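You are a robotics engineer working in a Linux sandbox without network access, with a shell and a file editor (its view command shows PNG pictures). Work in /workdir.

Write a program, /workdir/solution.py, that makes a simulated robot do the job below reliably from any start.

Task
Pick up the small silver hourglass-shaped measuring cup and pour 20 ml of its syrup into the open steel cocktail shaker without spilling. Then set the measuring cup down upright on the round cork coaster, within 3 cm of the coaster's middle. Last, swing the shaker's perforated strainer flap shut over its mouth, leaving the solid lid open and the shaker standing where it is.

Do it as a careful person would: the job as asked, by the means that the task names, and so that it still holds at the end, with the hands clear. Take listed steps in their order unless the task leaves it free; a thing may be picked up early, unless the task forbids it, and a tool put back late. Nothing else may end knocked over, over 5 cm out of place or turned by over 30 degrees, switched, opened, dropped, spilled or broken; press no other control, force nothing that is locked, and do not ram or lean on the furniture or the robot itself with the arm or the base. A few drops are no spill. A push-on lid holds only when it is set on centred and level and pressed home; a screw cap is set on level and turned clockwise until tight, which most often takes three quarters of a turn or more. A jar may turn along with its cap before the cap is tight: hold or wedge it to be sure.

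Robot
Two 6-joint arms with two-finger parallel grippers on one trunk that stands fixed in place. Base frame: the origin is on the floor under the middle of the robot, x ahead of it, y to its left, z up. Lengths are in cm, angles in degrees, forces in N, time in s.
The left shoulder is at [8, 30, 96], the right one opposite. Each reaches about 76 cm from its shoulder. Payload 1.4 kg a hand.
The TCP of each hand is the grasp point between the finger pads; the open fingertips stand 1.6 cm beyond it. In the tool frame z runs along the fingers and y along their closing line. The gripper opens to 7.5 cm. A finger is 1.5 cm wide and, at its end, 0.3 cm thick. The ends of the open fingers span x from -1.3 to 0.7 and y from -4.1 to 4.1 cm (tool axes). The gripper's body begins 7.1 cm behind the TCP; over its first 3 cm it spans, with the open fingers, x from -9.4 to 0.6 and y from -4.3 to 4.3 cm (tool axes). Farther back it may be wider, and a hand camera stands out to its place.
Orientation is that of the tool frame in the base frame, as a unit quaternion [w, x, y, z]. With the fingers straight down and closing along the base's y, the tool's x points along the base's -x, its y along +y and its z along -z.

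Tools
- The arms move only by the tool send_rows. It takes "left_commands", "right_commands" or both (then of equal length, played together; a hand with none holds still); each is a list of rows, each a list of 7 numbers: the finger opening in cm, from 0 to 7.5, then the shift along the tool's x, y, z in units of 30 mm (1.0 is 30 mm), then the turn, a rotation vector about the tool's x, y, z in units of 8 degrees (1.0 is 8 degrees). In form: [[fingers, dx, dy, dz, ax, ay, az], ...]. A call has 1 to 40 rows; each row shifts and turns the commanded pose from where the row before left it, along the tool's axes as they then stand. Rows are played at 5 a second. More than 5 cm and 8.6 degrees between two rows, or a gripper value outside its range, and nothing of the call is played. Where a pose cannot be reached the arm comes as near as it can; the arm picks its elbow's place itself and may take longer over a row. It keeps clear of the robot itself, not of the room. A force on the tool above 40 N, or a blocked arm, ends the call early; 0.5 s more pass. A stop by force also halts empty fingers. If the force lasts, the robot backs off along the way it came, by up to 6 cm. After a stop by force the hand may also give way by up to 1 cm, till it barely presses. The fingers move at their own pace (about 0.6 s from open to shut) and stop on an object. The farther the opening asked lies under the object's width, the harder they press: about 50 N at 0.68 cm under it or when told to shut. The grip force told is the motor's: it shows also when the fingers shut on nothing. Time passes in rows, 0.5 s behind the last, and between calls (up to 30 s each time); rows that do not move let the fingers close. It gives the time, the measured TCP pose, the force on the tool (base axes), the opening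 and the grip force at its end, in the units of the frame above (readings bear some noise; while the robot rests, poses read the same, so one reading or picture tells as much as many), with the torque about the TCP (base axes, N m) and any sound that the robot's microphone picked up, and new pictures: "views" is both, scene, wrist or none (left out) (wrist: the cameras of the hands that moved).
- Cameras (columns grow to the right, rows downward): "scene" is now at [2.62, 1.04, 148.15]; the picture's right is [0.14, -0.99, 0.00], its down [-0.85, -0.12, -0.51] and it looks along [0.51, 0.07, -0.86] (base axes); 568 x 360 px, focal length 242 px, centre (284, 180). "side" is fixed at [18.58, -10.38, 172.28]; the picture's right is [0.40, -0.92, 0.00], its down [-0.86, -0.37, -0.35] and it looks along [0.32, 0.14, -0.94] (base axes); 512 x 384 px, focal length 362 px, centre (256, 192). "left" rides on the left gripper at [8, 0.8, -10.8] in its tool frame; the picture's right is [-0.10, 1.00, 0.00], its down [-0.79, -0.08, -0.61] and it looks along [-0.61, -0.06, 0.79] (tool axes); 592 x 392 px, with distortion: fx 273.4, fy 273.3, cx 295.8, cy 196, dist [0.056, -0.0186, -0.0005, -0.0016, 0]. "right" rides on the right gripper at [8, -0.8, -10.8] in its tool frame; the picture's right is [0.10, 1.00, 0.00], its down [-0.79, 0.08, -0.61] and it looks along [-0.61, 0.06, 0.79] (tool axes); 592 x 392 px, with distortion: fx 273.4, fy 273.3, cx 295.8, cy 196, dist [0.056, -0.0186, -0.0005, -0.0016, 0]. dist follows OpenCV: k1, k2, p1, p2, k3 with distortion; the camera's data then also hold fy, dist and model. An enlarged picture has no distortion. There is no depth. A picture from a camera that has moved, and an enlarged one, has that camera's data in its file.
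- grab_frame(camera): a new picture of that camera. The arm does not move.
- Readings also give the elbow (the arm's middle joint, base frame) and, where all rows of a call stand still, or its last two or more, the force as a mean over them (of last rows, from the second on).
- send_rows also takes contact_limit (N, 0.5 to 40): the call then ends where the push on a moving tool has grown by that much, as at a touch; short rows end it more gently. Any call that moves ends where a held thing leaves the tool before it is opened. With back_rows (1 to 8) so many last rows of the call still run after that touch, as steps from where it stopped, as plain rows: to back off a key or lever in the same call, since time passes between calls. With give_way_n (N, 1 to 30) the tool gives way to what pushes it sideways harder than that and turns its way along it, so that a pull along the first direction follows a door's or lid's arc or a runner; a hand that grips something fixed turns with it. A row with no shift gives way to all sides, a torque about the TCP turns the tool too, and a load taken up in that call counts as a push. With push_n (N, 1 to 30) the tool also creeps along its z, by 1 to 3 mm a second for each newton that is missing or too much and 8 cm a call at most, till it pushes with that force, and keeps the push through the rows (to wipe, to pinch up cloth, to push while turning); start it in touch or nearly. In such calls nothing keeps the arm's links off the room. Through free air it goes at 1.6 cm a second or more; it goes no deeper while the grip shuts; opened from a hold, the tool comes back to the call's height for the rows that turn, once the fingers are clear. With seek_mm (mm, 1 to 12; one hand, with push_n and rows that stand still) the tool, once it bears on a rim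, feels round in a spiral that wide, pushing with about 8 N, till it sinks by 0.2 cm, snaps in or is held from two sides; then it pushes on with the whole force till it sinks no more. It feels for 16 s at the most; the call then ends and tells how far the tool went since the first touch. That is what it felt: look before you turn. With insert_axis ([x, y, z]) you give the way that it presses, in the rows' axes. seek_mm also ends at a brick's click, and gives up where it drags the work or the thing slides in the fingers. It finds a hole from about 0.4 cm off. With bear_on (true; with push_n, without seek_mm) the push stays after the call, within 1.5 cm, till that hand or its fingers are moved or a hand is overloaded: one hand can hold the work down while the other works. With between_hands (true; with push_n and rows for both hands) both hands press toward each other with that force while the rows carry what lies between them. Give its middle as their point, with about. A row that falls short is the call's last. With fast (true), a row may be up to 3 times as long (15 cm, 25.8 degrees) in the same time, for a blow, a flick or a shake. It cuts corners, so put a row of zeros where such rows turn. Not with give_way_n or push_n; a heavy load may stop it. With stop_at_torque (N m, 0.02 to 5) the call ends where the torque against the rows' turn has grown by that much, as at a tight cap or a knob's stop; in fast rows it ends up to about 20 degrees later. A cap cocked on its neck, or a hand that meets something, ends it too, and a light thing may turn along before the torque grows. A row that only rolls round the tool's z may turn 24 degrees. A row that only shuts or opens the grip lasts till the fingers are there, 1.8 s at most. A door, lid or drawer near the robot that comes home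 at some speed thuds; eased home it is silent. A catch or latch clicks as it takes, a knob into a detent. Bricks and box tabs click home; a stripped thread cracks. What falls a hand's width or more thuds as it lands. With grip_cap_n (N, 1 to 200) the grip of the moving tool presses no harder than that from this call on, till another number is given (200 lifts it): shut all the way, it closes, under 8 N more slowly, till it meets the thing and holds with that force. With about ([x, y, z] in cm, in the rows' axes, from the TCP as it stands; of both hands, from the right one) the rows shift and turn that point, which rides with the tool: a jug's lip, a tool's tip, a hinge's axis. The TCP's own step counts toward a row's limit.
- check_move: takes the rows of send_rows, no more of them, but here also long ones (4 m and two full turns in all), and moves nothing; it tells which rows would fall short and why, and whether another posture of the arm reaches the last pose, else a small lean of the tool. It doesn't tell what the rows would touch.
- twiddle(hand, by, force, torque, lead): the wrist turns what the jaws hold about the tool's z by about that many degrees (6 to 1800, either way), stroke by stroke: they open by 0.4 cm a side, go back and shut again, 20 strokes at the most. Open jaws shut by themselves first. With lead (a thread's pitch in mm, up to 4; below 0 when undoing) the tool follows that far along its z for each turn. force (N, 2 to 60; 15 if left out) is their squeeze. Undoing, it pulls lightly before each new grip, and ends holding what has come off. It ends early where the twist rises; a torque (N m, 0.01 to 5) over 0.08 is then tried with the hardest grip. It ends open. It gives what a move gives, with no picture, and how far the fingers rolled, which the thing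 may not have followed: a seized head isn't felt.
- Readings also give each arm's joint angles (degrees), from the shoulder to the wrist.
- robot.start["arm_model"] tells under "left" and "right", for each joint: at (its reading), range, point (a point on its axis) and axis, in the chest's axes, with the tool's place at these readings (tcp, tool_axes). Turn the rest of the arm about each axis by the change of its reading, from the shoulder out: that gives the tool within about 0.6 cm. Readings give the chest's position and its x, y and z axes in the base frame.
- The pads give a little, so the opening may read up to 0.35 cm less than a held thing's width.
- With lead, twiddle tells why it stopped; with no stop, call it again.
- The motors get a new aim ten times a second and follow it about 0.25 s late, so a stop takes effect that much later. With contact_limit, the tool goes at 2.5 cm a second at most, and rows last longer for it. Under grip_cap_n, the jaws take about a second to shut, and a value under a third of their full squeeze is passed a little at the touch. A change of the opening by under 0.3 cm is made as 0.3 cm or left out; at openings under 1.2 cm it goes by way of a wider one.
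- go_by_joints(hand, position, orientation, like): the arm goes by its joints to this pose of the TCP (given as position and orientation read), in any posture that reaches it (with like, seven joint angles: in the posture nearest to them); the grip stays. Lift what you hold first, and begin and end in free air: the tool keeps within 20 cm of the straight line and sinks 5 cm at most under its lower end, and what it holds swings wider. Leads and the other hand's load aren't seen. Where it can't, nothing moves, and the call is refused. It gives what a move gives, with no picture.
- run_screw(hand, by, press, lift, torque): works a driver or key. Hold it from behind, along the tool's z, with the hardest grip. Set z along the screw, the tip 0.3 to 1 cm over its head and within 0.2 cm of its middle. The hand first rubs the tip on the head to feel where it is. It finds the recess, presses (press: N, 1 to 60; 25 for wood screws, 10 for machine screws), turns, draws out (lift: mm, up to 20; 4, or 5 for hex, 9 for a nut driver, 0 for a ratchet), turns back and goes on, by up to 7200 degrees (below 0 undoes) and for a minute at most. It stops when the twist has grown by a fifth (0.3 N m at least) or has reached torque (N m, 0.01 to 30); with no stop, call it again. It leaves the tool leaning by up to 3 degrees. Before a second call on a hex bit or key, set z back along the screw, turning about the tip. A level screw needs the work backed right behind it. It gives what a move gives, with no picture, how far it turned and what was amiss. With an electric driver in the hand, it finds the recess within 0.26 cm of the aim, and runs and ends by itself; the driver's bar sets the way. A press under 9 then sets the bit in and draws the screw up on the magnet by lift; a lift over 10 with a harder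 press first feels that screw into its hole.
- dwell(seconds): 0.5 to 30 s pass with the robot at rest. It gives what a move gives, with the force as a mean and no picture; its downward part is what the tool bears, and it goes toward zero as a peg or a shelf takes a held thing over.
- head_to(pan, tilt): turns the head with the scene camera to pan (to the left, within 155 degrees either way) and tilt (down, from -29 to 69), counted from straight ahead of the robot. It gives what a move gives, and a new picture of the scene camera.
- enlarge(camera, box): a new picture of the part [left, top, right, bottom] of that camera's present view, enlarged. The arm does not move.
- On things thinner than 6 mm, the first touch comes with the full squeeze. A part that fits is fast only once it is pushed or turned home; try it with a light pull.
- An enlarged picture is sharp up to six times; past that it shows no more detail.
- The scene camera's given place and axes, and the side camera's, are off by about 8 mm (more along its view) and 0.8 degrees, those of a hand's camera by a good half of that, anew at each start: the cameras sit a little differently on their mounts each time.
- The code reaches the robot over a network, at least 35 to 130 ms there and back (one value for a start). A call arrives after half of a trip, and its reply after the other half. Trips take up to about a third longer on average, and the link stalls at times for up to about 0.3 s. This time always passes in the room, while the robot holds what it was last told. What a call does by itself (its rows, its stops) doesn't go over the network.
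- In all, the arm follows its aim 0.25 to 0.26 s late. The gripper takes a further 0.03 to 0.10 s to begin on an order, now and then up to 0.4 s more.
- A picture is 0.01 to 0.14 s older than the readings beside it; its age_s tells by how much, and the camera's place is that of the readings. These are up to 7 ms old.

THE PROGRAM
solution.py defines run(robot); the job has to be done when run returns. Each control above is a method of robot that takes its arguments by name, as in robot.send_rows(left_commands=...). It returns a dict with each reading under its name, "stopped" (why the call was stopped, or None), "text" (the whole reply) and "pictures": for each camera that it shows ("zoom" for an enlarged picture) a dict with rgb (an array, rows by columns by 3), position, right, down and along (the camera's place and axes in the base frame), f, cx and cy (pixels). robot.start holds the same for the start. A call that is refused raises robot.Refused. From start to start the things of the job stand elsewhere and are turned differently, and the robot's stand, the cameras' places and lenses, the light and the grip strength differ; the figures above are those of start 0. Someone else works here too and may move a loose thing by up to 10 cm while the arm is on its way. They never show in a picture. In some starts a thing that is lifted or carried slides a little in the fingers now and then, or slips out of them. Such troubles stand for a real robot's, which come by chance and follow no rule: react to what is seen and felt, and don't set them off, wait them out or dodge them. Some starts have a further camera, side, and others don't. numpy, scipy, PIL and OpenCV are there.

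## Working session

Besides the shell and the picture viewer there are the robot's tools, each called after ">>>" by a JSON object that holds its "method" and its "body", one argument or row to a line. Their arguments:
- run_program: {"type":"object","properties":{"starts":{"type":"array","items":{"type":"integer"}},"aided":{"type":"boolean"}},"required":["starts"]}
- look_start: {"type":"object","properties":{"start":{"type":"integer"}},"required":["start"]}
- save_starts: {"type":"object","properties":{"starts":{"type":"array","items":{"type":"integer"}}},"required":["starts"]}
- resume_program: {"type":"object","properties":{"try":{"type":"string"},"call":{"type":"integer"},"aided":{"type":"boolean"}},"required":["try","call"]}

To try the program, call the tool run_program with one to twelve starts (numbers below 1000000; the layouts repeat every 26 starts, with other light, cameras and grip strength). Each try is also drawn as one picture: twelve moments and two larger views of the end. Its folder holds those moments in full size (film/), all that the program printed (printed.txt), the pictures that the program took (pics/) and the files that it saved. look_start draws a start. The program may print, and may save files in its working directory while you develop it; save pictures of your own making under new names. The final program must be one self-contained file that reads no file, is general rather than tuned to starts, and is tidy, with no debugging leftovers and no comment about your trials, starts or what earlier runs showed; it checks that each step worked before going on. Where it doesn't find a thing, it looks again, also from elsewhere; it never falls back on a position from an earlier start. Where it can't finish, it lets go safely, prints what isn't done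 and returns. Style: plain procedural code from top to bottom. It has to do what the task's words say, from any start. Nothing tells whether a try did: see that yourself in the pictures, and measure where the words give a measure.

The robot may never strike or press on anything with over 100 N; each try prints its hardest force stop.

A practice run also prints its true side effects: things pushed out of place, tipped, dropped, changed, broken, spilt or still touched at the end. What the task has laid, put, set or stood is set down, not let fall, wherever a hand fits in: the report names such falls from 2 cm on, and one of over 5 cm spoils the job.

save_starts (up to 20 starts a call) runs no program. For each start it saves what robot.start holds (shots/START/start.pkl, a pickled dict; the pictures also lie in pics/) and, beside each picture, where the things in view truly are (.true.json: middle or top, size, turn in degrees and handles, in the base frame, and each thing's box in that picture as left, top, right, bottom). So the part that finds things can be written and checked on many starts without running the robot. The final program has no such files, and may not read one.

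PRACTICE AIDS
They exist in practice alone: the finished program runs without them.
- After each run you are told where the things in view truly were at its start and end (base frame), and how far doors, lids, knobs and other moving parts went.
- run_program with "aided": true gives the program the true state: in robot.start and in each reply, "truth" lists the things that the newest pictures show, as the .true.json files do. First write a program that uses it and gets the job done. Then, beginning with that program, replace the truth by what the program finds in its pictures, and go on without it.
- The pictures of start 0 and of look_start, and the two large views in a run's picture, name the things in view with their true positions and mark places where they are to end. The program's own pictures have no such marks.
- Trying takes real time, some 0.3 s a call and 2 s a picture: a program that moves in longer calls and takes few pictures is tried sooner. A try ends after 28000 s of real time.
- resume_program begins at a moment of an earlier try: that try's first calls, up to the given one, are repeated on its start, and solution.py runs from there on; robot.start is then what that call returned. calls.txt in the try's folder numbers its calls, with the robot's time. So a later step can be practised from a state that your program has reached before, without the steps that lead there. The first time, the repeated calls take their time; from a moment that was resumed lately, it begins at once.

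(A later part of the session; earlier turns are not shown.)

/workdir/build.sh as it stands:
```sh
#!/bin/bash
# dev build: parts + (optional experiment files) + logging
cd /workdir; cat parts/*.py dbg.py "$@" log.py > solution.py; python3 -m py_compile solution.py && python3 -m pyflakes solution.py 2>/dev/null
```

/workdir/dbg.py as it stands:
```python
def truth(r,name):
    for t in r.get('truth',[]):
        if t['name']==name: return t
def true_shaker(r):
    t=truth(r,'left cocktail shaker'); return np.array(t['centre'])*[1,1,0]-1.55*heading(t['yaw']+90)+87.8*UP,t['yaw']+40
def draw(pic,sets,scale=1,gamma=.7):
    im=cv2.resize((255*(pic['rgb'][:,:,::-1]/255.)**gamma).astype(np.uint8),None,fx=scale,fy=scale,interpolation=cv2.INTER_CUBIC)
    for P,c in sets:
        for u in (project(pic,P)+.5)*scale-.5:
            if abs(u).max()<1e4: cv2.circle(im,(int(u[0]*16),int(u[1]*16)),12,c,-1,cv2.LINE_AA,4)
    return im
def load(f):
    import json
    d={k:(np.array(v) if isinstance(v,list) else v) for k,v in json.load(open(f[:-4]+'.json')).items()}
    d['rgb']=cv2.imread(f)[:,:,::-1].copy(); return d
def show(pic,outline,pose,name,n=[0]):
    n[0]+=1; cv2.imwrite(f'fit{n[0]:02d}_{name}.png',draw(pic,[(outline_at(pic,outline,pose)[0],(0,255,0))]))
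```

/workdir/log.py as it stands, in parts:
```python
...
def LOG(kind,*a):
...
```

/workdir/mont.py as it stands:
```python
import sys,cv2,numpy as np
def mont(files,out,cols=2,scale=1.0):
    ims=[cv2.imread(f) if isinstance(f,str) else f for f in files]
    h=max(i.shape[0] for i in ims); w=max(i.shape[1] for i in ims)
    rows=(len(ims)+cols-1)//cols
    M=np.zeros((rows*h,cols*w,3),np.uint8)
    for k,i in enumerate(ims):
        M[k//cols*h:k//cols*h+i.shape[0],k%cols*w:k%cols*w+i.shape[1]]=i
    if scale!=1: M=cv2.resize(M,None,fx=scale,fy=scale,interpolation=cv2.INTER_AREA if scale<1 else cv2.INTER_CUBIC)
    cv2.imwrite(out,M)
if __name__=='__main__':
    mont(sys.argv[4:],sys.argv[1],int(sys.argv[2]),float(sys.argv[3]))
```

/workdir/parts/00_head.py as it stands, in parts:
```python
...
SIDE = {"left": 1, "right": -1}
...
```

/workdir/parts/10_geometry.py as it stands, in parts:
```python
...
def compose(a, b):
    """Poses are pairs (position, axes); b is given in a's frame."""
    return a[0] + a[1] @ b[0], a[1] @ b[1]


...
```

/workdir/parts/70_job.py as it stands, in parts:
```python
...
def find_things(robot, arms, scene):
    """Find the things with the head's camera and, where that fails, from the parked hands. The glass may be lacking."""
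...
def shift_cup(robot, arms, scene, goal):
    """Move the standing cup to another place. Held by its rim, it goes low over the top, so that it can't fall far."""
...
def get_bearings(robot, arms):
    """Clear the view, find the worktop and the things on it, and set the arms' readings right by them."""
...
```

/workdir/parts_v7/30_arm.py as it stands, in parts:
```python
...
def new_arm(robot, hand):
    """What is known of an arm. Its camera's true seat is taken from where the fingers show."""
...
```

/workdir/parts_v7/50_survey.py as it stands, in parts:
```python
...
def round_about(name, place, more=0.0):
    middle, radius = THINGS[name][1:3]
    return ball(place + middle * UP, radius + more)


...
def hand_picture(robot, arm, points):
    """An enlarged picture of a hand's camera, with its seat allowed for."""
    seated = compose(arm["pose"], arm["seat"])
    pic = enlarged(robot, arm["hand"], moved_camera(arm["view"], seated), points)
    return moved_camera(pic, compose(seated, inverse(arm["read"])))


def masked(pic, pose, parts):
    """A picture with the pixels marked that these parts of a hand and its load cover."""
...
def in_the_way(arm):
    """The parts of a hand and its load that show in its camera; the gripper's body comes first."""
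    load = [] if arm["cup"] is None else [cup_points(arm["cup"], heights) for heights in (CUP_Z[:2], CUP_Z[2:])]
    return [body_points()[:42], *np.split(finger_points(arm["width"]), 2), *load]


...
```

>>> {"method": "run_program", "body": {
  "starts": [0,3,6,10,15,16,17,21]
}}

```text
start 0: the program ran to its end; ended at 379 s after 334 calls; force stops 0; side effects: none; picture: runs/041_start0/film.png
truly, at the start (base frame, cm): jigger middle [35.4, 2.0, 76.4], turned 130.0 degrees; left cocktail shaker middle [65.8, 10.9, 79.9], turned 162.0 degrees; coaster middle [60.0, -13.6, 72.3], turned -119.0 degrees; left cocktail shaker strainer middle [61.8, 10.6, 92.5], turned to 102.0 degrees (shut 0.0, open 104.0); shot glass middle [56.5, 21.7, 75.0], turned 45.0 degrees; glasswasher start button middle [47.4, -26.2, 64.1], slid to -0.0 (shut 0.0, open 0.2); glasswasher program dial middle [28.3, -8.4, 64.7], turned to 0.0 degrees (shut 0.0, open 240.0); left cocktail shaker lid middle [69.3, 7.5, 91.9], turned to 102.1 degrees (shut 0.0, open 104.0)
truly, at the end (base frame, cm): jigger middle [60.9, -13.7, 77.0], turned -170.0 degrees; left cocktail shaker middle [65.7, 10.9, 79.9], turned 163.0 degrees; coaster middle [60.1, -13.6, 72.3], turned -119.0 degrees; left cocktail shaker strainer middle [66.7, 12.6, 87.5], turned to -0.0 degrees (shut 0.0, open 104.0); shot glass middle [56.5, 21.7, 75.0], turned 45.0 degrees; glasswasher start button middle [47.4, -26.2, 64.1], slid to -0.0 (shut 0.0, open 0.2); glasswasher program dial middle [28.3, -8.4, 64.7], turned to 0.0 degrees (shut 0.0, open 240.0)
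truly, parts that move: left cocktail shaker strainer turns from 0 (shut) to 104 (open) degrees: 102 at the start, -0 to 102.1 on the way, -0 at the end; glasswasher start button slides from 0 (shut) to 2 (open) mm: -0 at the start, -0 to -0 on the way, -0 at the end; glasswasher program dial turns from 0 (shut) to 240 (open) degrees: 0 at the start, 0 to 0 on the way, 0 at the end; left cocktail shaker lid turns from 0 (shut) to 104 (open) degrees: 102.1 at the start, 102.1 to 103.1 on the way, 103.1 at the end; glasswasher door turns from 0 (shut) to 88 (open) degrees: -0 at the start, -0 to -0 on the way, -0 at the end; glasswasher power button slides from 0 (shut) to 2 (open) mm: -0 at the start, -0 to -0 on the way, -0 at the end; machine isolator switch turns from 0 (shut) to 90 (open) degrees: 90 at the start, 90 to 90 on the way, 90 at the end
hook a cup [8.8 3.6 0. ]
Trouble: the hand's camera doesn't find the cup
hook b shaker [-3.8 -7.6  0. ]
Trouble: the shaker has been moved
hook c coaster [4.2 8.8 0. ]
Trouble: the coaster has been moved
hook d shaker [-2.  -5.1  0. ]
Trouble: the shaker has been moved
Done.
real 1320 s

start 3: the program ran to its end; ended at 453 s after 387 calls; force stops 0; side effects: none; picture: runs/041_start3/film.png
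truly, at the start (base frame, cm): jigger middle [36.1, -0.4, 76.4], turned -168.0 degrees; left cocktail shaker middle [58.5, 4.3, 79.9], turned -135.0 degrees; coaster middle [59.1, -15.3, 72.3], turned 88.0 degrees; left cocktail shaker strainer middle [56.9, 0.6, 92.5], turned to 102.0 degrees (shut 0.0, open 104.0); shot glass middle [51.9, 23.6, 75.0], turned 45.0 degrees; glasswasher start button middle [50.9, -22.6, 64.1], slid to -0.0 (shut 0.0, open 0.2); left cocktail shaker lid middle [63.1, 6.0, 91.9], turned to 102.1 degrees (shut 0.0, open 104.0); glasswasher program dial middle [31.9, -4.9, 64.7], turned to 0.0 degrees (shut 0.0, open 240.0)
truly, at the end (base frame, cm): jigger middle [60.7, -15.0, 77.0], turned -156.0 degrees; left cocktail shaker middle [58.6, 4.3, 79.9], turned -135.0 degrees; coaster middle [59.2, -15.3, 72.3], turned 88.0 degrees; left cocktail shaker strainer middle [57.5, 6.0, 87.5], turned to -0.0 degrees (shut 0.0, open 104.0); shot glass middle [51.9, 23.6, 75.0], turned 45.0 degrees; glasswasher start button middle [50.9, -22.6, 64.1], slid to -0.0 (shut 0.0, open 0.2); left cocktail shaker lid middle [63.3, 5.9, 91.8], turned to 102.9 degrees (shut 0.0, open 104.0); glasswasher program dial middle [31.9, -4.9, 64.7], turned to 0.0 degrees (shut 0.0, open 240.0); glasswasher power button middle [25.4, 2.8, 64.1], slid to -0.0 (shut 0.0, open 0.2)
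truly, parts that move: left cocktail shaker strainer turns from 0 (shut) to 104 (open) degrees: 102 at the start, -0 to 102.1 on the way, -0 at the end; glasswasher start button slides from 0 (shut) to 2 (open) mm: -0 at the start, -0 to -0 on the way, -0 at the end; left cocktail shaker lid turns from 0 (shut) to 104 (open) degrees: 102.1 at the start, 102.1 to 102.9 on the way, 102.9 at the end; glasswasher program dial turns from 0 (shut) to 240 (open) degrees: 0 at the start, 0 to 0 on the way, 0 at the end; glasswasher door turns from 0 (shut) to 88 (open) degrees: -0 at the start, -0 to -0 on the way, -0 at the end; glasswasher power button slides from 0 (shut) to 2 (open) mm: -0 at the start, -0 to -0 on the way, -0 at the end; machine isolator switch turns from 0 (shut) to 90 (open) degrees: 90 at the start, 90 to 90 on the way, 90 at the end
hook a cup [2. 5. 0.]
Trouble: the hand's camera doesn't find the cup
hook b shaker [ 2.1 -5.5  0. ]
Trouble: the shaker has been moved
hook c coaster [-8.3  4.6  0. ]
hook d shaker [-7.9 -0.5  0. ]
Trouble: the hand's camera doesn't find the shaker
Done.
real 1475 s

start 6: the program ran to its end; ended at 322 s after 295 calls; force stops 0; side effects: none; picture: runs/041_start6/film.png
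truly, at the start (base frame, cm): jigger middle [45.7, 26.5, 76.4], turned -86.0 degrees; left cocktail shaker middle [65.1, -9.2, 79.9], turned -102.0 degrees; coaster middle [37.0, -3.8, 72.3], turned 27.0 degrees; left cocktail shaker strainer middle [65.8, -13.2, 92.5], turned to 102.0 degrees (shut 0.0, open 104.0); glasswasher program dial middle [29.1, 19.0, 64.7], turned to 0.0 degrees (shut 0.0, open 240.0); glasswasher start button middle [30.0, -7.0, 64.1], slid to -0.0 (shut 0.0, open 0.2); shot glass middle [70.3, 14.1, 75.0], turned 0.0 degrees; bottle cooler door middle [34.9, -51.6, 49.8], turned to 0.0 degrees (shut 0.0, open 112.0)
truly, at the end (base frame, cm): jigger middle [37.1, -3.6, 77.0], turned -121.0 degrees; left cocktail shaker middle [65.1, -9.2, 79.9], turned -102.0 degrees; coaster middle [37.0, -3.8, 72.3], turned 27.0 degrees; left cocktail shaker strainer middle [63.2, -8.4, 87.5], turned to -0.0 degrees (shut 0.0, open 104.0); glasswasher program dial middle [29.1, 19.0, 64.7], turned to 0.0 degrees (shut 0.0, open 240.0); glasswasher start button middle [30.0, -7.0, 64.1], slid to -0.0 (shut 0.0, open 0.2)
truly, parts that move: left cocktail shaker strainer turns from 0 (shut) to 104 (open) degrees: 102 at the start, -0 to 102.1 on the way, -0 at the end; glasswasher program dial turns from 0 (shut) to 240 (open) degrees: 0 at the start, 0 to 0 on the way, 0 at the end; glasswasher start button slides from 0 (shut) to 2 (open) mm: -0 at the start, -0 to -0 on the way, -0 at the end; bottle cooler door turns from 0 (shut) to 112 (open) degrees: 0 at the start, 0 to 0 on the way, 0 at the end; glasswasher power button slides from 0 (shut) to 2 (open) mm: -0 at the start, -0 to -0 on the way, -0 at the end; glasswasher door turns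 from 0 (shut) to 88 (open) degrees: -0 at the start, -0 to -0 on the way, -0 at the end; left cocktail shaker lid turns from 0 (shut) to 104 (open) degrees: 102.1 at the start, 102.1 to 103.1 on the way, 103.1 at the end; machine isolator switch turns from 0 (shut) to 90 (open) degrees: 90 at the start, 90 to 90 on the way, 90 at the end
hook a cup [-4.6 -3.1  0. ]
Trouble: the cup has been moved
hook b shaker [-4.1  3.7  0. ]
Trouble: the shaker has been moved
hook c coaster [5.  0.4 0. ]
Trouble: the coaster has been moved
hook d shaker [5.2 4.9 0. ]
Trouble: the shaker has been moved
Done.
real 1117 s

start 10: the program ran to its end; ended at 368 s after 311 calls; force stops 0; side effects: none; picture: runs/041_start10/film.png
truly, at the start (base frame, cm): jigger middle [42.1, 11.1, 76.4], turned -106.0 degrees; left cocktail shaker middle [61.3, 15.3, 79.9], turned -160.0 degrees; coaster middle [36.3, -4.2, 72.3], turned -96.0 degrees; left cocktail shaker strainer middle [58.3, 12.6, 92.5], turned to 102.0 degrees (shut 0.0, open 104.0); shot glass middle [50.3, 27.9, 75.0], turned 45.0 degrees; glasswasher start button middle [47.4, -26.2, 64.1], slid to -0.0 (shut 0.0, open 0.2); left cocktail shaker lid middle [66.2, 14.7, 91.9], turned to 102.1 degrees (shut 0.0, open 104.0); glasswasher program dial middle [28.3, -8.4, 64.7], turned to 0.0 degrees (shut 0.0, open 240.0)
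truly, at the end (base frame, cm): jigger middle [37.0, -5.4, 77.0], turned -115.0 degrees; left cocktail shaker middle [61.3, 15.3, 79.9], turned -160.0 degrees; coaster middle [36.4, -4.3, 72.3], turned -96.0 degrees; left cocktail shaker strainer middle [61.0, 17.3, 87.5], turned to -0.0 degrees (shut 0.0, open 104.0); shot glass middle [50.3, 27.9, 75.0], turned 45.0 degrees; glasswasher start button middle [47.4, -26.2, 64.1], slid to -0.0 (shut 0.0, open 0.2); glasswasher program dial middle [28.3, -8.4, 64.7], turned to 0.0 degrees (shut 0.0, open 240.0); left cocktail shaker lid middle [66.2, 14.8, 91.8], turned to 103.0 degrees (shut 0.0, open 104.0)
truly, parts that move: left cocktail shaker strainer turns from 0 (shut) to 104 (open) degrees: 102 at the start, -0 to 102.1 on the way, -0 at the end; glasswasher start button slides from 0 (shut) to 2 (open) mm: -0 at the start, -0 to -0 on the way, -0 at the end; left cocktail shaker lid turns from 0 (shut) to 104 (open) degrees: 102.1 at the start, 102.1 to 103 on the way, 103 at the end; glasswasher program dial turns from 0 (shut) to 240 (open) degrees: 0 at the start, 0 to 0 on the way, 0 at the end; glasswasher door turns from 0 (shut) to 88 (open) degrees: -0 at the start, -0 to -0 on the way, -0 at the end; machine isolator switch turns from 0 (shut) to 90 (open) degrees: 90 at the start, 90 to 90 on the way, 90 at the end
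hook a cup [ 6.8 -3.9  0. ]
Trouble: the cup has been moved
hook b shaker [-5.7 -3.8  0. ]
Trouble: the shaker has been moved
hook c coaster [-0.7  7.6  0. ]
Trouble: the coaster has been moved
hook d shaker [-1.7 -6.8  0. ]
Trouble: the shaker has been moved
Done.
real 1091 s

start 15: the program ran to its end; ended at 358 s after 292 calls; force stops 0; side effects: none; picture: runs/041_start15/film.png
truly, at the start (base frame, cm): jigger middle [43.5, 9.8, 76.4], turned -70.0 degrees; left cocktail shaker middle [65.1, 13.5, 79.9], turned -18.0 degrees; coaster middle [66.9, -7.4, 72.3], turned 48.0 degrees; left cocktail shaker strainer middle [69.1, 13.8, 92.5], turned to 102.0 degrees (shut 0.0, open 104.0); shot glass middle [58.2, 22.8, 75.0], turned 45.0 degrees; left cocktail shaker lid middle [61.5, 16.9, 91.9], turned to 102.1 degrees (shut 0.0, open 104.0); glasswasher start button middle [54.4, -26.2, 64.1], slid to -0.0 (shut 0.0, open 0.2); glasswasher program dial middle [35.4, -8.4, 64.7], turned to 0.0 degrees (shut 0.0, open 240.0); glasswasher power button middle [29.0, -0.7, 64.1], slid to -0.0 (shut 0.0, open 0.2)
truly, at the end (base frame, cm): jigger middle [67.3, -7.9, 77.0], turned -30.0 degrees; left cocktail shaker middle [65.5, 13.3, 79.9], turned -26.0 degrees; coaster middle [66.9, -7.3, 72.3], turned 48.0 degrees; left cocktail shaker strainer middle [64.3, 11.7, 87.5], turned to -0.0 degrees (shut 0.0, open 104.0); left cocktail shaker lid middle [62.3, 17.2, 91.8], turned to 104.0 degrees (shut 0.0, open 104.0); shot glass middle [58.2, 22.8, 75.0], turned 45.0 degrees; glasswasher start button middle [54.4, -26.2, 64.1], slid to -0.0 (shut 0.0, open 0.2); glasswasher program dial middle [35.4, -8.4, 64.7], turned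 to 0.0 degrees (shut 0.0, open 240.0)
truly, parts that move: left cocktail shaker strainer turns from 0 (shut) to 104 (open) degrees: 102 at the start, -0 to 102.1 on the way, -0 at the end; left cocktail shaker lid turns from 0 (shut) to 104 (open) degrees: 102.1 at the start, 102.1 to 104 on the way, 104 at the end; glasswasher start button slides from 0 (shut) to 2 (open) mm: -0 at the start, -0 to -0 on the way, -0 at the end; glasswasher program dial turns from 0 (shut) to 240 (open) degrees: 0 at the start, 0 to 0 on the way, 0 at the end; glasswasher power button slides from 0 (shut) to 2 (open) mm: -0 at the start, -0 to -0 on the way, -0 at the end; glasswasher door turns from 0 (shut) to 88 (open) degrees: -0 at the start, -0 to -0 on the way, -0 at the end; machine isolator switch turns from 0 (shut) to 90 (open) degrees: 90 at the start, 90 to 90 on the way, 90 at the end
hook a cup [7.5 5.6 0. ]
Trouble: the cup has been moved
hook b shaker [ 7.6 -0.9  0. ]
Trouble: the shaker has been moved
hook c coaster [2.2 4.8 0. ]
Trouble: the coaster has been moved
hook d shaker [-5.3 -7.6  0. ]
Trouble: the hand's camera doesn't find the shaker
Done.
real 1052 s

start 16: the program ran to its end; ended at 389 s after 346 calls; force stops 0; side effects: none; picture: runs/041_start16/film.png
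truly, at the start (base frame, cm): jigger middle [37.1, 3.9, 76.4], turned 82.0 degrees; left cocktail shaker middle [75.1, 13.4, 79.9], turned -2.0 degrees; coaster middle [64.1, 3.7, 72.3], turned 26.0 degrees; left cocktail shaker strainer middle [78.8, 14.8, 92.5], turned to 102.0 degrees (shut 0.0, open 104.0); shot glass middle [58.8, 30.5, 75.0], turned 45.0 degrees; glasswasher start button middle [50.9, -22.6, 64.1], slid to -0.0 (shut 0.0, open 0.2); left cocktail shaker lid middle [70.7, 15.7, 91.9], turned to 102.1 degrees (shut 0.0, open 104.0); glasswasher program dial middle [31.9, -4.9, 64.7], turned to 0.0 degrees (shut 0.0, open 240.0)
truly, at the end (base frame, cm): jigger middle [64.6, 2.9, 77.0], turned 91.0 degrees; left cocktail shaker middle [75.1, 13.4, 79.9], turned -3.0 degrees; coaster middle [64.1, 3.7, 72.3], turned 26.0 degrees; left cocktail shaker strainer middle [74.6, 11.5, 87.5], turned to -0.0 degrees (shut 0.0, open 104.0); shot glass middle [58.8, 30.5, 75.0], turned 45.0 degrees; glasswasher start button middle [50.9, -22.6, 64.1], slid to -0.0 (shut 0.0, open 0.2)
truly, parts that move: left cocktail shaker strainer turns from 0 (shut) to 104 (open) degrees: 102 at the start, -0 to 102.2 on the way, -0 at the end; glasswasher start button slides from 0 (shut) to 2 (open) mm: -0 at the start, -0 to -0 on the way, -0 at the end; left cocktail shaker lid turns from 0 (shut) to 104 (open) degrees: 102.1 at the start, 102.1 to 103.2 on the way, 103.2 at the end; glasswasher program dial turns from 0 (shut) to 240 (open) degrees: 0 at the start, 0 to 0 on the way, 0 at the end; glasswasher door turns from 0 (shut) to 88 (open) degrees: -0 at the start, -0 to -0 on the way, -0 at the end; machine isolator switch turns from 0 (shut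) to 90 (open) degrees: 90 at the start, 90 to 90 on the way, 90 at the end
hook a cup [-3.2  2.6  0. ]
Trouble: the cup has been moved
hook b shaker [-6.3  5.3  0. ]
Trouble: the shaker has been moved
hook c coaster [-6.3  7.7  0. ]
Trouble: the coaster has been moved
hook d shaker [-4.5  5.2  0. ]
Trouble: the shaker has been moved
Done.
real 1393 s

start 17: the program ran to its end; ended at 381 s after 330 calls; force stops 0; side effects: none; picture: runs/041_start17/film.png
truly, at the start (base frame, cm): jigger middle [51.7, 15.1, 76.4], turned 53.0 degrees; left cocktail shaker middle [59.2, 4.4, 79.9], turned -168.0 degrees; coaster middle [50.4, -12.4, 72.3], turned 104.0 degrees; left cocktail shaker strainer middle [55.8, 2.1, 92.5], turned to 102.0 degrees (shut 0.0, open 104.0); shot glass middle [62.1, 33.8, 75.0], turned 45.0 degrees; glasswasher start button middle [50.9, -22.6, 64.1], slid to -0.0 (shut 0.0, open 0.2); glasswasher program dial middle [31.9, -4.9, 64.7], turned to 0.0 degrees (shut 0.0, open 240.0); left cocktail shaker lid middle [63.9, 3.2, 91.9], turned to 102.1 degrees (shut 0.0, open 104.0)
truly, at the end (base frame, cm): jigger middle [51.4, -12.8, 77.0], turned 132.0 degrees; left cocktail shaker middle [59.2, 4.4, 79.9], turned -168.0 degrees; coaster middle [50.2, -12.4, 72.3], turned 103.0 degrees; left cocktail shaker strainer middle [59.2, 6.4, 87.5], turned to -0.0 degrees (shut 0.0, open 104.0); shot glass middle [62.1, 33.8, 75.0], turned 45.0 degrees; glasswasher start button middle [50.9, -22.6, 64.1], slid to -0.0 (shut 0.0, open 0.2); glasswasher program dial middle [31.9, -4.9, 64.7], turned to 0.0 degrees (shut 0.0, open 240.0); glasswasher power button middle [25.4, 2.8, 64.1], slid to -0.0 (shut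 0.0, open 0.2)
truly, parts that move: left cocktail shaker strainer turns from 0 (shut) to 104 (open) degrees: 102 at the start, -0 to 102.1 on the way, -0 at the end; glasswasher start button slides from 0 (shut) to 2 (open) mm: -0 at the start, -0 to -0 on the way, -0 at the end; glasswasher program dial turns from 0 (shut) to 240 (open) degrees: 0 at the start, 0 to 0 on the way, 0 at the end; left cocktail shaker lid turns from 0 (shut) to 104 (open) degrees: 102.1 at the start, 102.1 to 102.8 on the way, 102.8 at the end; glasswasher door turns from 0 (shut) to 88 (open) degrees: -0 at the start, -0 to -0 on the way, -0 at the end; machine isolator switch turns from 0 (shut) to 90 (open) degrees: 90 at the start, 90 to 90 on the way, 90 at the end; glasswasher power button slides from 0 (shut) to 2 (open) mm: -0 at the start, -0 to -0 on the way, -0 at the end
hook a cup [-5.3 -4.9  0. ]
Trouble: the cup has been moved
hook b shaker [-2.9 -4.6  0. ]
Trouble: the shaker has been moved
hook c coaster [ 6.8 -0.5  0. ]
hook d shaker [1.6 4.8 0. ]
Trouble: the strainer doesn't show
Done.
real 1295 s

start 21: the program ran to its end; ended at 352 s after 628 calls; force stops 0; side effects: jigger tipped; spilled 4 ml or g; something was spilt; picture: runs/041_start21/film.png
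truly, at the start (base frame, cm): jigger middle [32.4, 2.0, 76.4], turned -40.0 degrees; left cocktail shaker middle [46.6, 4.2, 79.9], turned -17.0 degrees; coaster middle [54.3, -23.1, 72.3], turned -46.0 degrees; left cocktail shaker strainer middle [50.6, 4.6, 92.5], turned to 102.0 degrees (shut 0.0, open 104.0); left cocktail shaker lid middle [43.0, 7.6, 91.9], turned to 102.1 degrees (shut 0.0, open 104.0); shot glass middle [54.1, 18.7, 75.0], turned 45.0 degrees; glasswasher start button middle [50.9, -29.7, 64.1], slid to -0.0 (shut 0.0, open 0.2); glasswasher program dial middle [31.9, -12.0, 64.7], turned to 0.0 degrees (shut 0.0, open 240.0)
truly, at the end (base frame, cm): jigger middle [57.6, -12.7, 74.0], turned -20.0 degrees; left cocktail shaker middle [46.6, 4.2, 79.9], turned -17.0 degrees; coaster middle [54.3, -23.0, 72.3], turned -46.0 degrees; left cocktail shaker strainer middle [50.6, 4.6, 92.5], turned to 102.1 degrees (shut 0.0, open 104.0); left cocktail shaker lid middle [42.9, 7.6, 91.9], turned to 102.7 degrees (shut 0.0, open 104.0); shot glass middle [54.1, 18.7, 75.0], turned 45.0 degrees; glasswasher start button middle [50.9, -29.7, 64.1], slid to -0.0 (shut 0.0, open 0.2); glasswasher program dial middle [31.9, -12.0, 64.7], turned to 0.0 degrees (shut 0.0, open 240.0); glasswasher power button middle [25.4, -4.3, 64.1], slid to -0.0 (shut 0.0, open 0.2)
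truly, parts that move: left cocktail shaker strainer turns from 0 (shut) to 104 (open) degrees: 102 at the start, 102 to 102.1 on the way, 102.1 at the end; left cocktail shaker lid turns from 0 (shut) to 104 (open) degrees: 102.1 at the start, 102.1 to 102.7 on the way, 102.7 at the end; glasswasher start button slides from 0 (shut) to 2 (open) mm: -0 at the start, -0 to -0 on the way, -0 at the end; glasswasher program dial turns from 0 (shut) to 240 (open) degrees: 0 at the start, 0 to 0 on the way, 0 at the end; glasswasher power button slides from 0 (shut) to 2 (open) mm: -0 at the start, -0 to -0 on the way, -0 at the end; glasswasher door turns from 0 (shut) to 88 (open) degrees: -0 at the start, -0 to -0 on the way, -0 at the end; machine isolator switch turns from 0 (shut) to 90 (open) degrees: 90 at the start, 90 to 90 on the way, 90 at the end
hook b shaker [ 5.6 -3.5  0. ]
Trouble: the shaker has been moved
hook c coaster [0.8 4.8 0. ]
Trouble: can't find the cup
Trouble: can't find the cup
Trouble: can't find the cup
Trouble: can't find the cup
Trouble: can't find the cup
Trouble: can't find the cup
Trouble: can't find the cup
Trouble: can't find the cup
Trouble: can't find the cup
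Trouble: can't find the cup
Trouble: can't find the cup
Trouble: can't find the cup
Trouble: can't find the cup
Trouble: can't find the cup
Trouble: can't find the cup
Trouble: can't find the cup
Trouble: can't find the cup
Trouble: can't find the cup
Trouble: can't find the cup
Trouble: can't find the cup
Trouble: can't find the cup
Not done or not confirmed: setting the cup on the coaster, shutting the strainer, seeing that the cup is still on the coaster
real 1491 s
```

```bash
cd /workdir; awk '/HOOK c/{f=1} f' runs/041_start21/log.txt | cut -c1-230 | head -90; cat runs/041_start21/printed.txt | head -8
```

```text
151 HOOK c coaster [0.79 4.77 0.  ]
151 carry right 1.48 9 2.20 70 70
151 route 0.50 3 [31.27 -6.67 81.11] z[ 0.24  0.65 -0.72]
158 rows r 16 [31.4 -6.6 81.6] lag [0.1 0.  0.5] lead [0. 0. 0.] F [-0.4 -0.7  2.6] w 7.50 ff 0.00 q [ 34.  10.   0. 146. -15.  64. -26.] 
158 survey shaker [46.36  2.79 87.81] 0.69
158 survey cup [34.2   1.4  72.01] 0.73
158 survey coaster [ 54.95 -23.12  72.61] 0.56
158 survey coaster [ 52.5  -20.85  72.61] 0.21
158 survey glass [53.81 18.97 72.01] 0.75
158 sight cup [-0.36  0.18  0.26] 0.72 lean [-0.07 -0.61] #29
164 rows r 8 [32.3 -2.6 79.4] lag [-0.2 -0.2  0.1] lead [0. 0. 0.] F [-1.8 -2.2  1.9] w 7.50 ff 0.20 q [ 38.  20.   0. 143. -29.  65. -21.] 
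164 sight cup [ 0.08  0.05 -0.15] 0.73 lean [0.12 0.27] #30
166 rows r 7 [34.   1.8 78.8] lag [-0.1 -0.2  0.1] lead [0. 0. 0.] F [-1.1 -1.5  2.1] w 7.50 ff 0.00 q [ 41.  28.   0. 137. -35.  66. -17.] 
166 sight cup [ 0.04 -0.09 -0.06] 0.76 lean [0.38 1.56] #31
169 rows r 7 [34.1  1.9 76.4] lag [-0.1 -0.1  0.2] lead [0. 0. 0.] F [-1.8 -1.1  2.7] w 7.50 ff 0.00 q [ 42.  33.   0. 136. -38.  67. -17.] 
170 rows r 2 [34.2  2.1 76.2] lag [-0.   0.   0.2] lead [ 0.   0.1 -0.2] F [-0.6 -0.8  1.8] w 7.50 ff 0.10 q [ 42.  34.   0. 135. -39.  67. -17.] 
173 rows r 8 [34.3  2.2 76.2] lag [0.1 0.1 0.2] lead [ 0.   0.1 -0.2] F [-1.  -2.8  0.9] w 3.69 ff 40.50 q [ 42.  34.   0. 135. -39.  67. -17.] 
175 rows r 6 [34.   1.9 77.5] lag [-0.2 -0.3 -0.7] lead [ 0.   0.1 -0.2] F [ 1.3  0.5 -2.9] w 3.75 ff 43.60 q [ 42.  30.   0. 135. -33.  67. -17.] 
176 rows r 3 [34.1  2.1 78.2] lag [-0.2 -0.3 -0.7] lead [0.2 0.3 0.5] F [ 1.8  0.8 -4. ] w 3.75 ff 43.10 q [ 42.  29.   0. 135. -33.  67. -17.] 
176 grip [3.24 0.58 3.87] z[-0.68 -0.06 -0.73] 0.72 lean [ 0.31 -8.93] #32
181 rows r 9 [34.  -3.2 79.3] lag [-0.3 -0.1 -0.6] lead [0.2 0.3 0.5] F [ 1.1  1.  -3.2] w 3.75 ff 42.80 q [ 38.  21.   0. 135. -15.  68. -29.] 
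181 grip [3.2  0.57 3.84] z[-0.67 -0.06 -0.74] 0.72 lean [0.32 0.9 ] #33
184 rows r 7 [36.5 -5.6 79.7] lag [-0.3 -0.2 -0.1] lead [0.2 0.3 0.5] F [-3.3 -0.2  0.1] w 3.75 ff 43.00 q [ 32.  21.   0. 133. -11.  64. -34.] 
184 grip [3.19 0.56 3.85] z[-0.66 -0.06 -0.75] 0.73 lean [-0.3   0.28] #34
186 rows r 7 [39.  -8.  79.7] lag [-0.3 -0.2 -0.1] lead [0.2 0.3 0.5] F [-4.1 -1.1  0.8] w 3.75 ff 43.40 q [ 26.  23.   0. 129.  -6.  62. -40.] 
186 grip [3.18 0.56 3.82] z[-0.66 -0.06 -0.75] 0.71 lean [-0.3   0.49] #35
186 survey shaker [46.13  2.92 87.86] 0.69
186 survey coaster [ 61.55 -19.84  72.66] 0.17
186 survey coaster [ 48.47 -23.3   72.66] 0.26
186 survey glass [53.81 19.13 72.06] 0.74
191 rows r 7 [ 41.6 -10.2  79.8] lag [-0.2 -0.1  0. ] lead [0.2 0.3 0.5] F [-3.7 -1.6  0.6] w 3.75 ff 43.50 q [ 21.  25.   0. 125.  -2.  60. -45.] 
191 grip [3.2  0.55 3.85] z[-0.65 -0.06 -0.75] 0.73 lean [-0.6   0.93] #36
193 rows r 7 [ 44.1 -12.7  79.8] lag [-0.3 -0.1  0. ] lead [0.2 0.3 0.5] F [-4.7 -0.5  0.4] w 3.75 ff 43.40 q [ 16.  28.   0. 119.   4.  58. -51.] 
193 grip [3.2  0.58 3.85] z[-0.65 -0.07 -0.76] 0.70 lean [-0.24  0.8 ] #37
196 rows r 7 [ 46.6 -15.1  79.9] lag [-0.3 -0.1  0.1] lead [0.2 0.3 0.5] F [-4.7 -0.5  1.3] w 3.75 ff 43.30 q [ 12.  31.   0. 113.  10.  56. -55.] 
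197 rows r 3 [ 46.6 -15.2  79.4] lag [-0.4 -0.   0.1] lead [0.3 0.1 0. ] F [-4.   0.1  0.7] w 3.75 ff 43.60 q [ 12.  32.   0. 112.  10.  56. -56.] 
197 grip [3.18 0.63 3.84] z[-0.64 -0.07 -0.76] 0.73 lean [0.52 0.96] #38
197 survey shaker [46.12  2.92 87.86] 0.70
197 survey coaster [ 44.61 -11.34  72.66] 0.07
197 survey coaster [49.35 -9.76 72.66] 0.08
197 survey glass [53.81 19.12 72.06] 0.75
201 rows r 7 [ 49.3 -17.5  79.4] lag [-0.2  0.1  0.1] lead [0.3 0.1 0. ] F [-4.6 -0.1  0.7] w 3.75 ff 43.40 q [  8.  36.   0. 105.  16.  55. -61.] 
201 grip [3.19 0.63 3.82] z[-0.64 -0.08 -0.76] 0.72 lean [0.14 1.71] #39
204 rows r 10 [ 55.9 -17.9  80. ] lag [-0.1  0.   0.1] lead [0.3 0.1 0. ] F [-5.4  0.6  0.8] w 3.75 ff 43.40 q [  6.  48.   0.  82.  29.  55. -63.] 
204 grip [3.14 0.66 3.84] z[-0.64 -0.08 -0.76] 0.71 lean [0.21 1.68] #40
206 rows r 3 [ 55.9 -18.   79.8] lag [-0.1  0.1  0.4] lead [0.3 0.1 0. ] F [-1.5  0.7  0.9] w 3.75 ff 43.80 q [  6.  48.   0.  82.  29.  54. -63.] 
207 rows r 2 [ 55.7 -18.1  79.4] lag [-0.2  0.1  0.2] lead [ 0.1 -0.  -0.3] F [-4.7  0.2  0.8] w 3.75 ff 43.70 q [  6.  49.   0.  82.  29.  54. -64.] 
208 rows r 2 [ 55.7 -18.1  79.1] lag [-0.2  0.   0.2] lead [ 0.1 -0.  -0.3] F [ 4.4  0.4 -1. ] w 3.75 ff 43.60 q [  6.  49.   0.  82.  28.  54. -64.] 
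209 rows r 2 [ 55.8 -18.1  79. ] lag [-0.   0.1  0.4] lead [ 0.1 -0.  -0.3] F [-1.2  1.1  1. ] w 3.75 ff 43.30 q [  6.  49.   0.  82.  28.  54. -64.] 
210 rows r 2 [ 55.9 -18.1  78.8] lag [0.1 0.  0.5] lead [ 0.1 -0.  -0.3] F [ 0.9 -0.2  2.8] w 3.75 ff 43.00 q [  6.  49.   0.  82.  28.  54. -64.] 
211 rows r 2 [ 56.  -18.1  78.5] lag [0.1 0.1 0.5] lead [ 0.1 -0.  -0.3] F [0.1 0.1 1.3] w 3.75 ff 42.70 q [  6.  50.   0.  82.  27.  54. -64.] 
212 rows r 2 [ 56.  -18.1  78.2] lag [0.1 0.  0.6] lead [ 0.1 -0.  -0.3] F [ 0.7 -0.1  0.6] w 3.75 ff 42.70 q [  6.  50.   0.  82.  27.  54. -64.] 
213 rows r 2 [ 55.9 -18.1  77.9] lag [0.1 0.  0.5] lead [ 0.1 -0.  -0.3] F [0.3 0.2 1.4] w 3.75 ff 44.00 q [  6.  50.   0.  82.  26.  54. -64.] 
214 rows r 2 [ 55.9 -18.1  77.7] lag [0.1 0.  0.6] lead [ 0.1 -0.  -0.3] F [0.2 0.3 1.5] w 3.75 ff 43.70 q [  6.  51.   0.  82.  26.  54. -64.] 
215 rows r 2 [ 56.  -18.1  77.6] lag [0.1 0.  0.9] lead [ 0.1 -0.  -0.3] F [-0.5  0.4  3.2] w 3.75 ff 42.90 q [  6.  51.   0.  82.  26.  54. -64.] 
216 rows r 2 [ 56.1 -18.   77.6] lag [0.2 0.1 1.1] lead [ 0.1 -0.  -0.3] F [0.3 0.1 2.9] w 3.75 ff 43.90 q [  6.  51.   0.  82.  25.  54. -64.] 
216 pressed [ 1.7   1.44  1.35  1.15  0.84  0.57  0.25  0.01 -0.01 -0.04]
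217 rows r 2 [ 56.1 -18.   77.7] lag [0.2 0.1 0.4] lead [ 0.1 -0.  -0.3] F [-2.5  0.8  0.9] w 3.75 ff 43.10 q [  6.  51.   0.  82.  25.  54. -64.] 
219 rows r 4 [ 56.1 -18.   77.7] lag [0.2 0.2 0.4] lead [ 0.1 -0.  -0.3] F [0.  0.7 0. ] w 7.50 ff 0.00 q [  6.  51.   0.  82.  25.  54. -64.] 
222 rows r 14 [ 53.1 -26.1  82. ] lag [-0.1  0.2 -0.6] lead [ 0.1 -0.  -0.3] F [ 2.2  0.7 -2.6] w 7.50 ff 0.10 q [ -1.  43.   0.  82.  43.  60. -74.] 
222 route 0.50 3 [ 30. -35.  96.] z[ 0.44  0.37 -0.82]
226 rows r 13 [ 30.2 -35.   96. ] lag [ 0.2 -0.   0. ] lead [0. 0. 0.] F [ 1.9 -1.3  0.7] w 7.50 ff 0.10 q [-25. -18.   0. 127.  53.  57. -59.] 
226 survey shaker [46.12  2.92 87.86] 0.71
226 survey cup [ 50.09 -26.07  72.06] 0.30
226 survey cup [52.81 -6.58 72.06] 0.20
226 survey coaster [ 54.68 -22.93  72.66] 0.94
226 survey glass [53.56 19.08 72.06] 0.70
226 survey cup [51.6  18.36 72.06] 0.47
226 survey cup [52.12  9.23 72.06] 0.29
226 survey cup [23.33 -0.65 72.06] 0.23
226 survey cup [ 50.1  -26.07  72.06] 0.28
226 survey cup [57.33 -9.61 72.06] 0.28
226 survey cup [48.12 22.93 72.06] 0.33
226 survey cup [55.75 -7.89 72.06] 0.27
226 survey cup [60.3  14.61 72.06] 0.17
226 survey cup [46.08  4.8  72.06] 0.25
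226 survey cup [51.36  8.7  72.06] 0.17
226 survey cup [63.34 -4.37 72.06] 0.16
226 survey cup [68.96 -8.97 72.06] 0.13
226 TROUBLE can't find the cup
226 survey shaker [46.25  2.71 87.8 ] 0.70
226 survey cup [ 50.23 -26.28  72.  ] 0.29
226 survey cup [52.94 -6.79 72.  ] 0.21
226 survey coaster [ 54.82 -23.16  72.6 ] 0.94
226 survey glass [53.95 18.91 72.  ] 0.69
226 survey cup [51.73 18.15 72.  ] 0.46
226 survey cup [51.92  8.81 72.  ] 0.30
226 survey cup [23.46 -0.86 72.  ] 0.25
226 survey cup [ 50.22 -26.28  72.  ] 0.29
226 survey cup [48.46 22.58 72.  ] 0.33
hook b shaker [ 5.6 -3.5  0. ]
Trouble: the shaker has been moved
hook c coaster [0.8 4.8 0. ]
Trouble: can't find the cup
Trouble: can't find the cup
Trouble: can't find the cup
Trouble: can't find the cup
Trouble: can't find the cup
```

View /workdir/runs/041_start21/film.png

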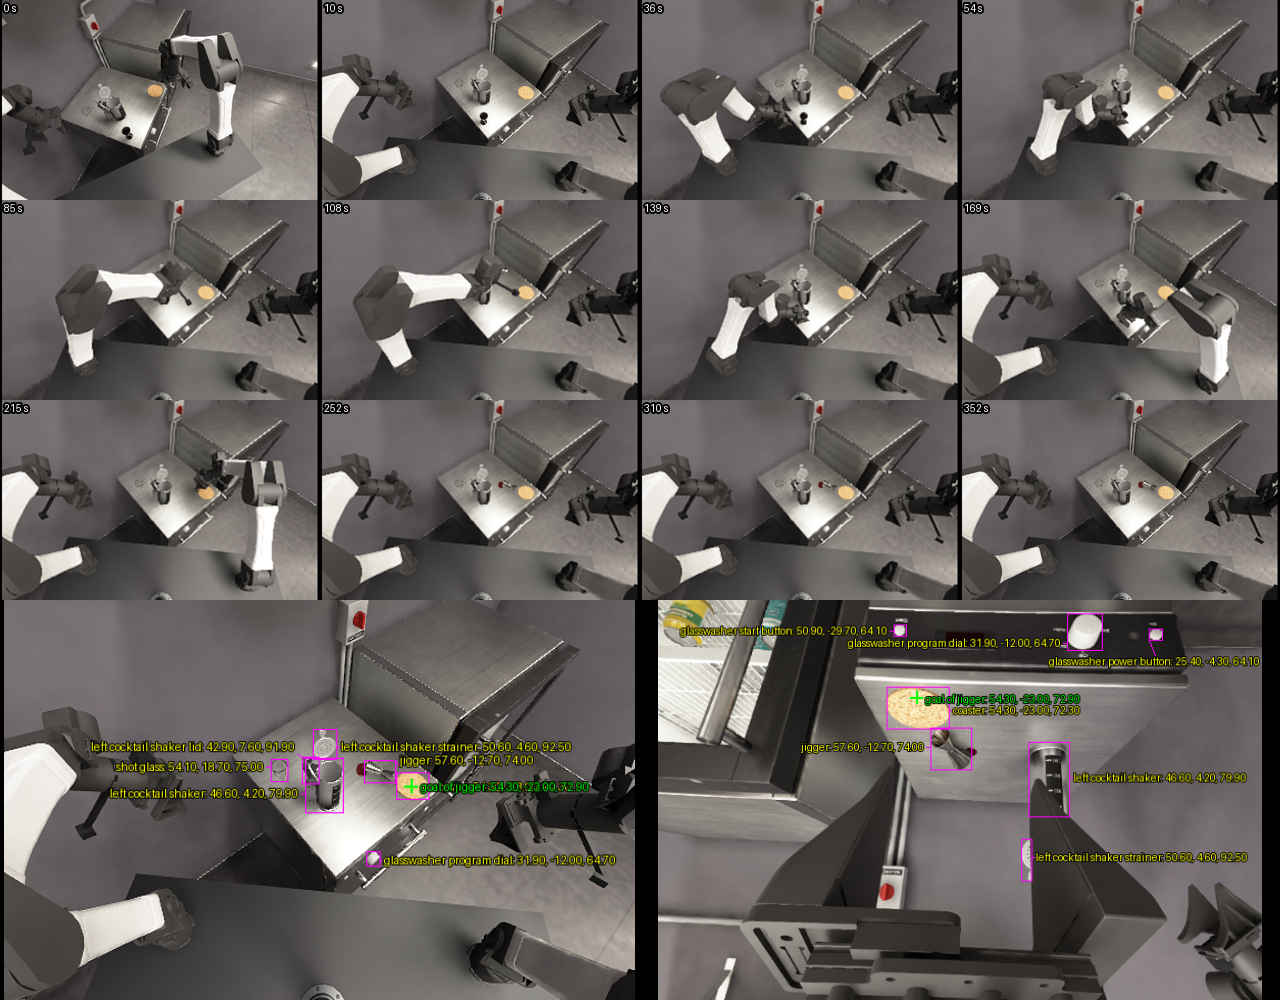

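```bash
cd /workdir; export OMP_NUM_THREADS=1; python3 - <<'EOF'
import glob,re
fs=[]
for d in ['runs/041_start21']+sorted(glob.glob('runs/040_*'))[:5]:
    L=open(d+'/log.txt').read().split('\n')
    g=[l.split('#')[1] for l in L if l.split()[1:2]==['grip']]
    fs+=[d+'/fit%02d_grip.jpg'%int(x) for x in (g[-3],g[-1])]
print(' '.join(fs))
open('fs.txt','w').write(' '.join(fs))
EOF
python3 mont.py v/a.png 4 0.55 $(cat fs.txt)
```

```text
runs/041_start21/fit38_grip.jpg runs/041_start21/fit40_grip.jpg runs/040_start205907/fit40_grip.jpg runs/040_start205907/fit42_grip.jpg runs/040_start232126/fit38_grip.jpg runs/040_start232126/fit40_grip.jpg runs/040_start251003/fit36_grip.jpg runs/040_start251003/fit38_grip.jpg runs/040_start381910/fit64_grip.jpg runs/040_start381910/fit66_grip.jpg runs/040_start498668/fit42_grip.jpg runs/040_start498668/fit44_grip.jpg
```

View /workdir/v/a.png

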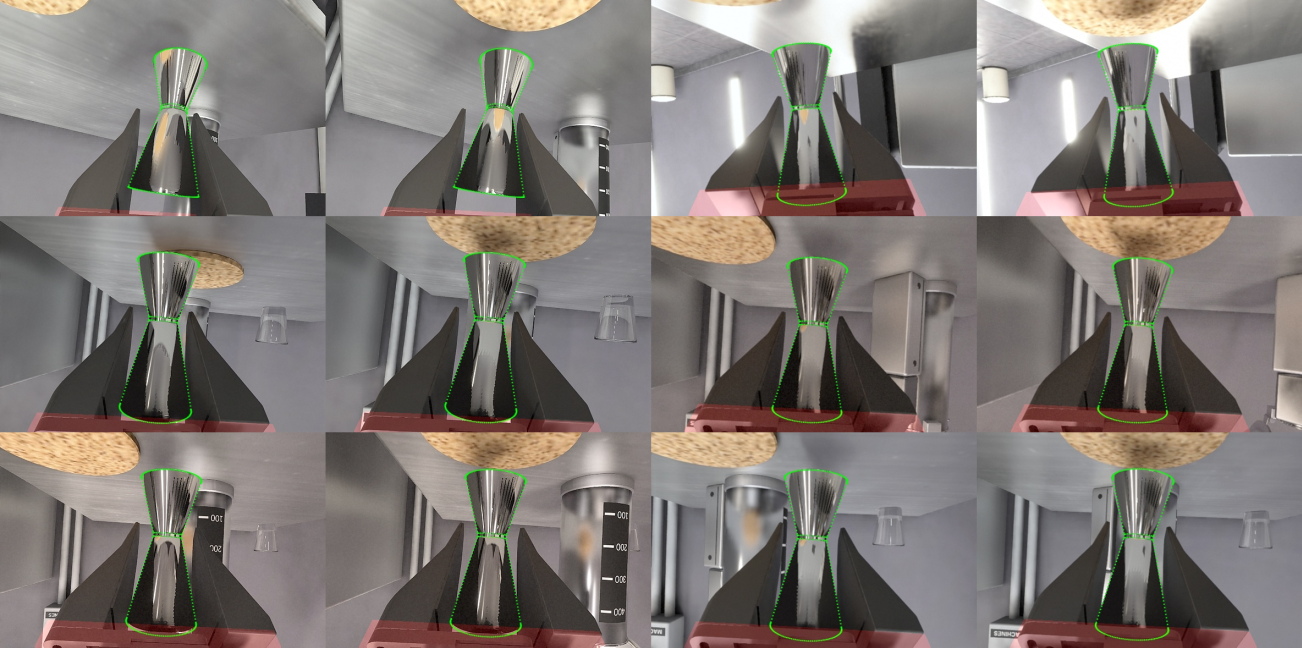

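```bash
cd /workdir; cp -r parts parts_v8
cat > x10.py <<'EOF'

_sd=set_down
def set_down(robot,arm,scene,place,yaw):
    pic=masked(hand_picture(robot,arm,round_about("coaster",scene["coaster"][0],1.5)),arm["pose"],in_the_way(arm))
    LOG("prior",scene["coaster"],compose(arm["pose"],arm["cup"]),arm["pose"])
    LOG("cork",pic,coaster_outline,scene["coaster"])
    return _sd(robot,arm,scene,place,yaw)
def run(robot):
    arms={hand:new_arm(robot,hand) for hand in SIDE}
    scene=get_bearings(robot,arms); find_things(robot,arms,scene)
    try: shift_cup(robot,arms,scene,scene["coaster"][0])
    except Trouble as t: print(t)
EOF
./build.sh x10.py
```

```text
(no output)
```

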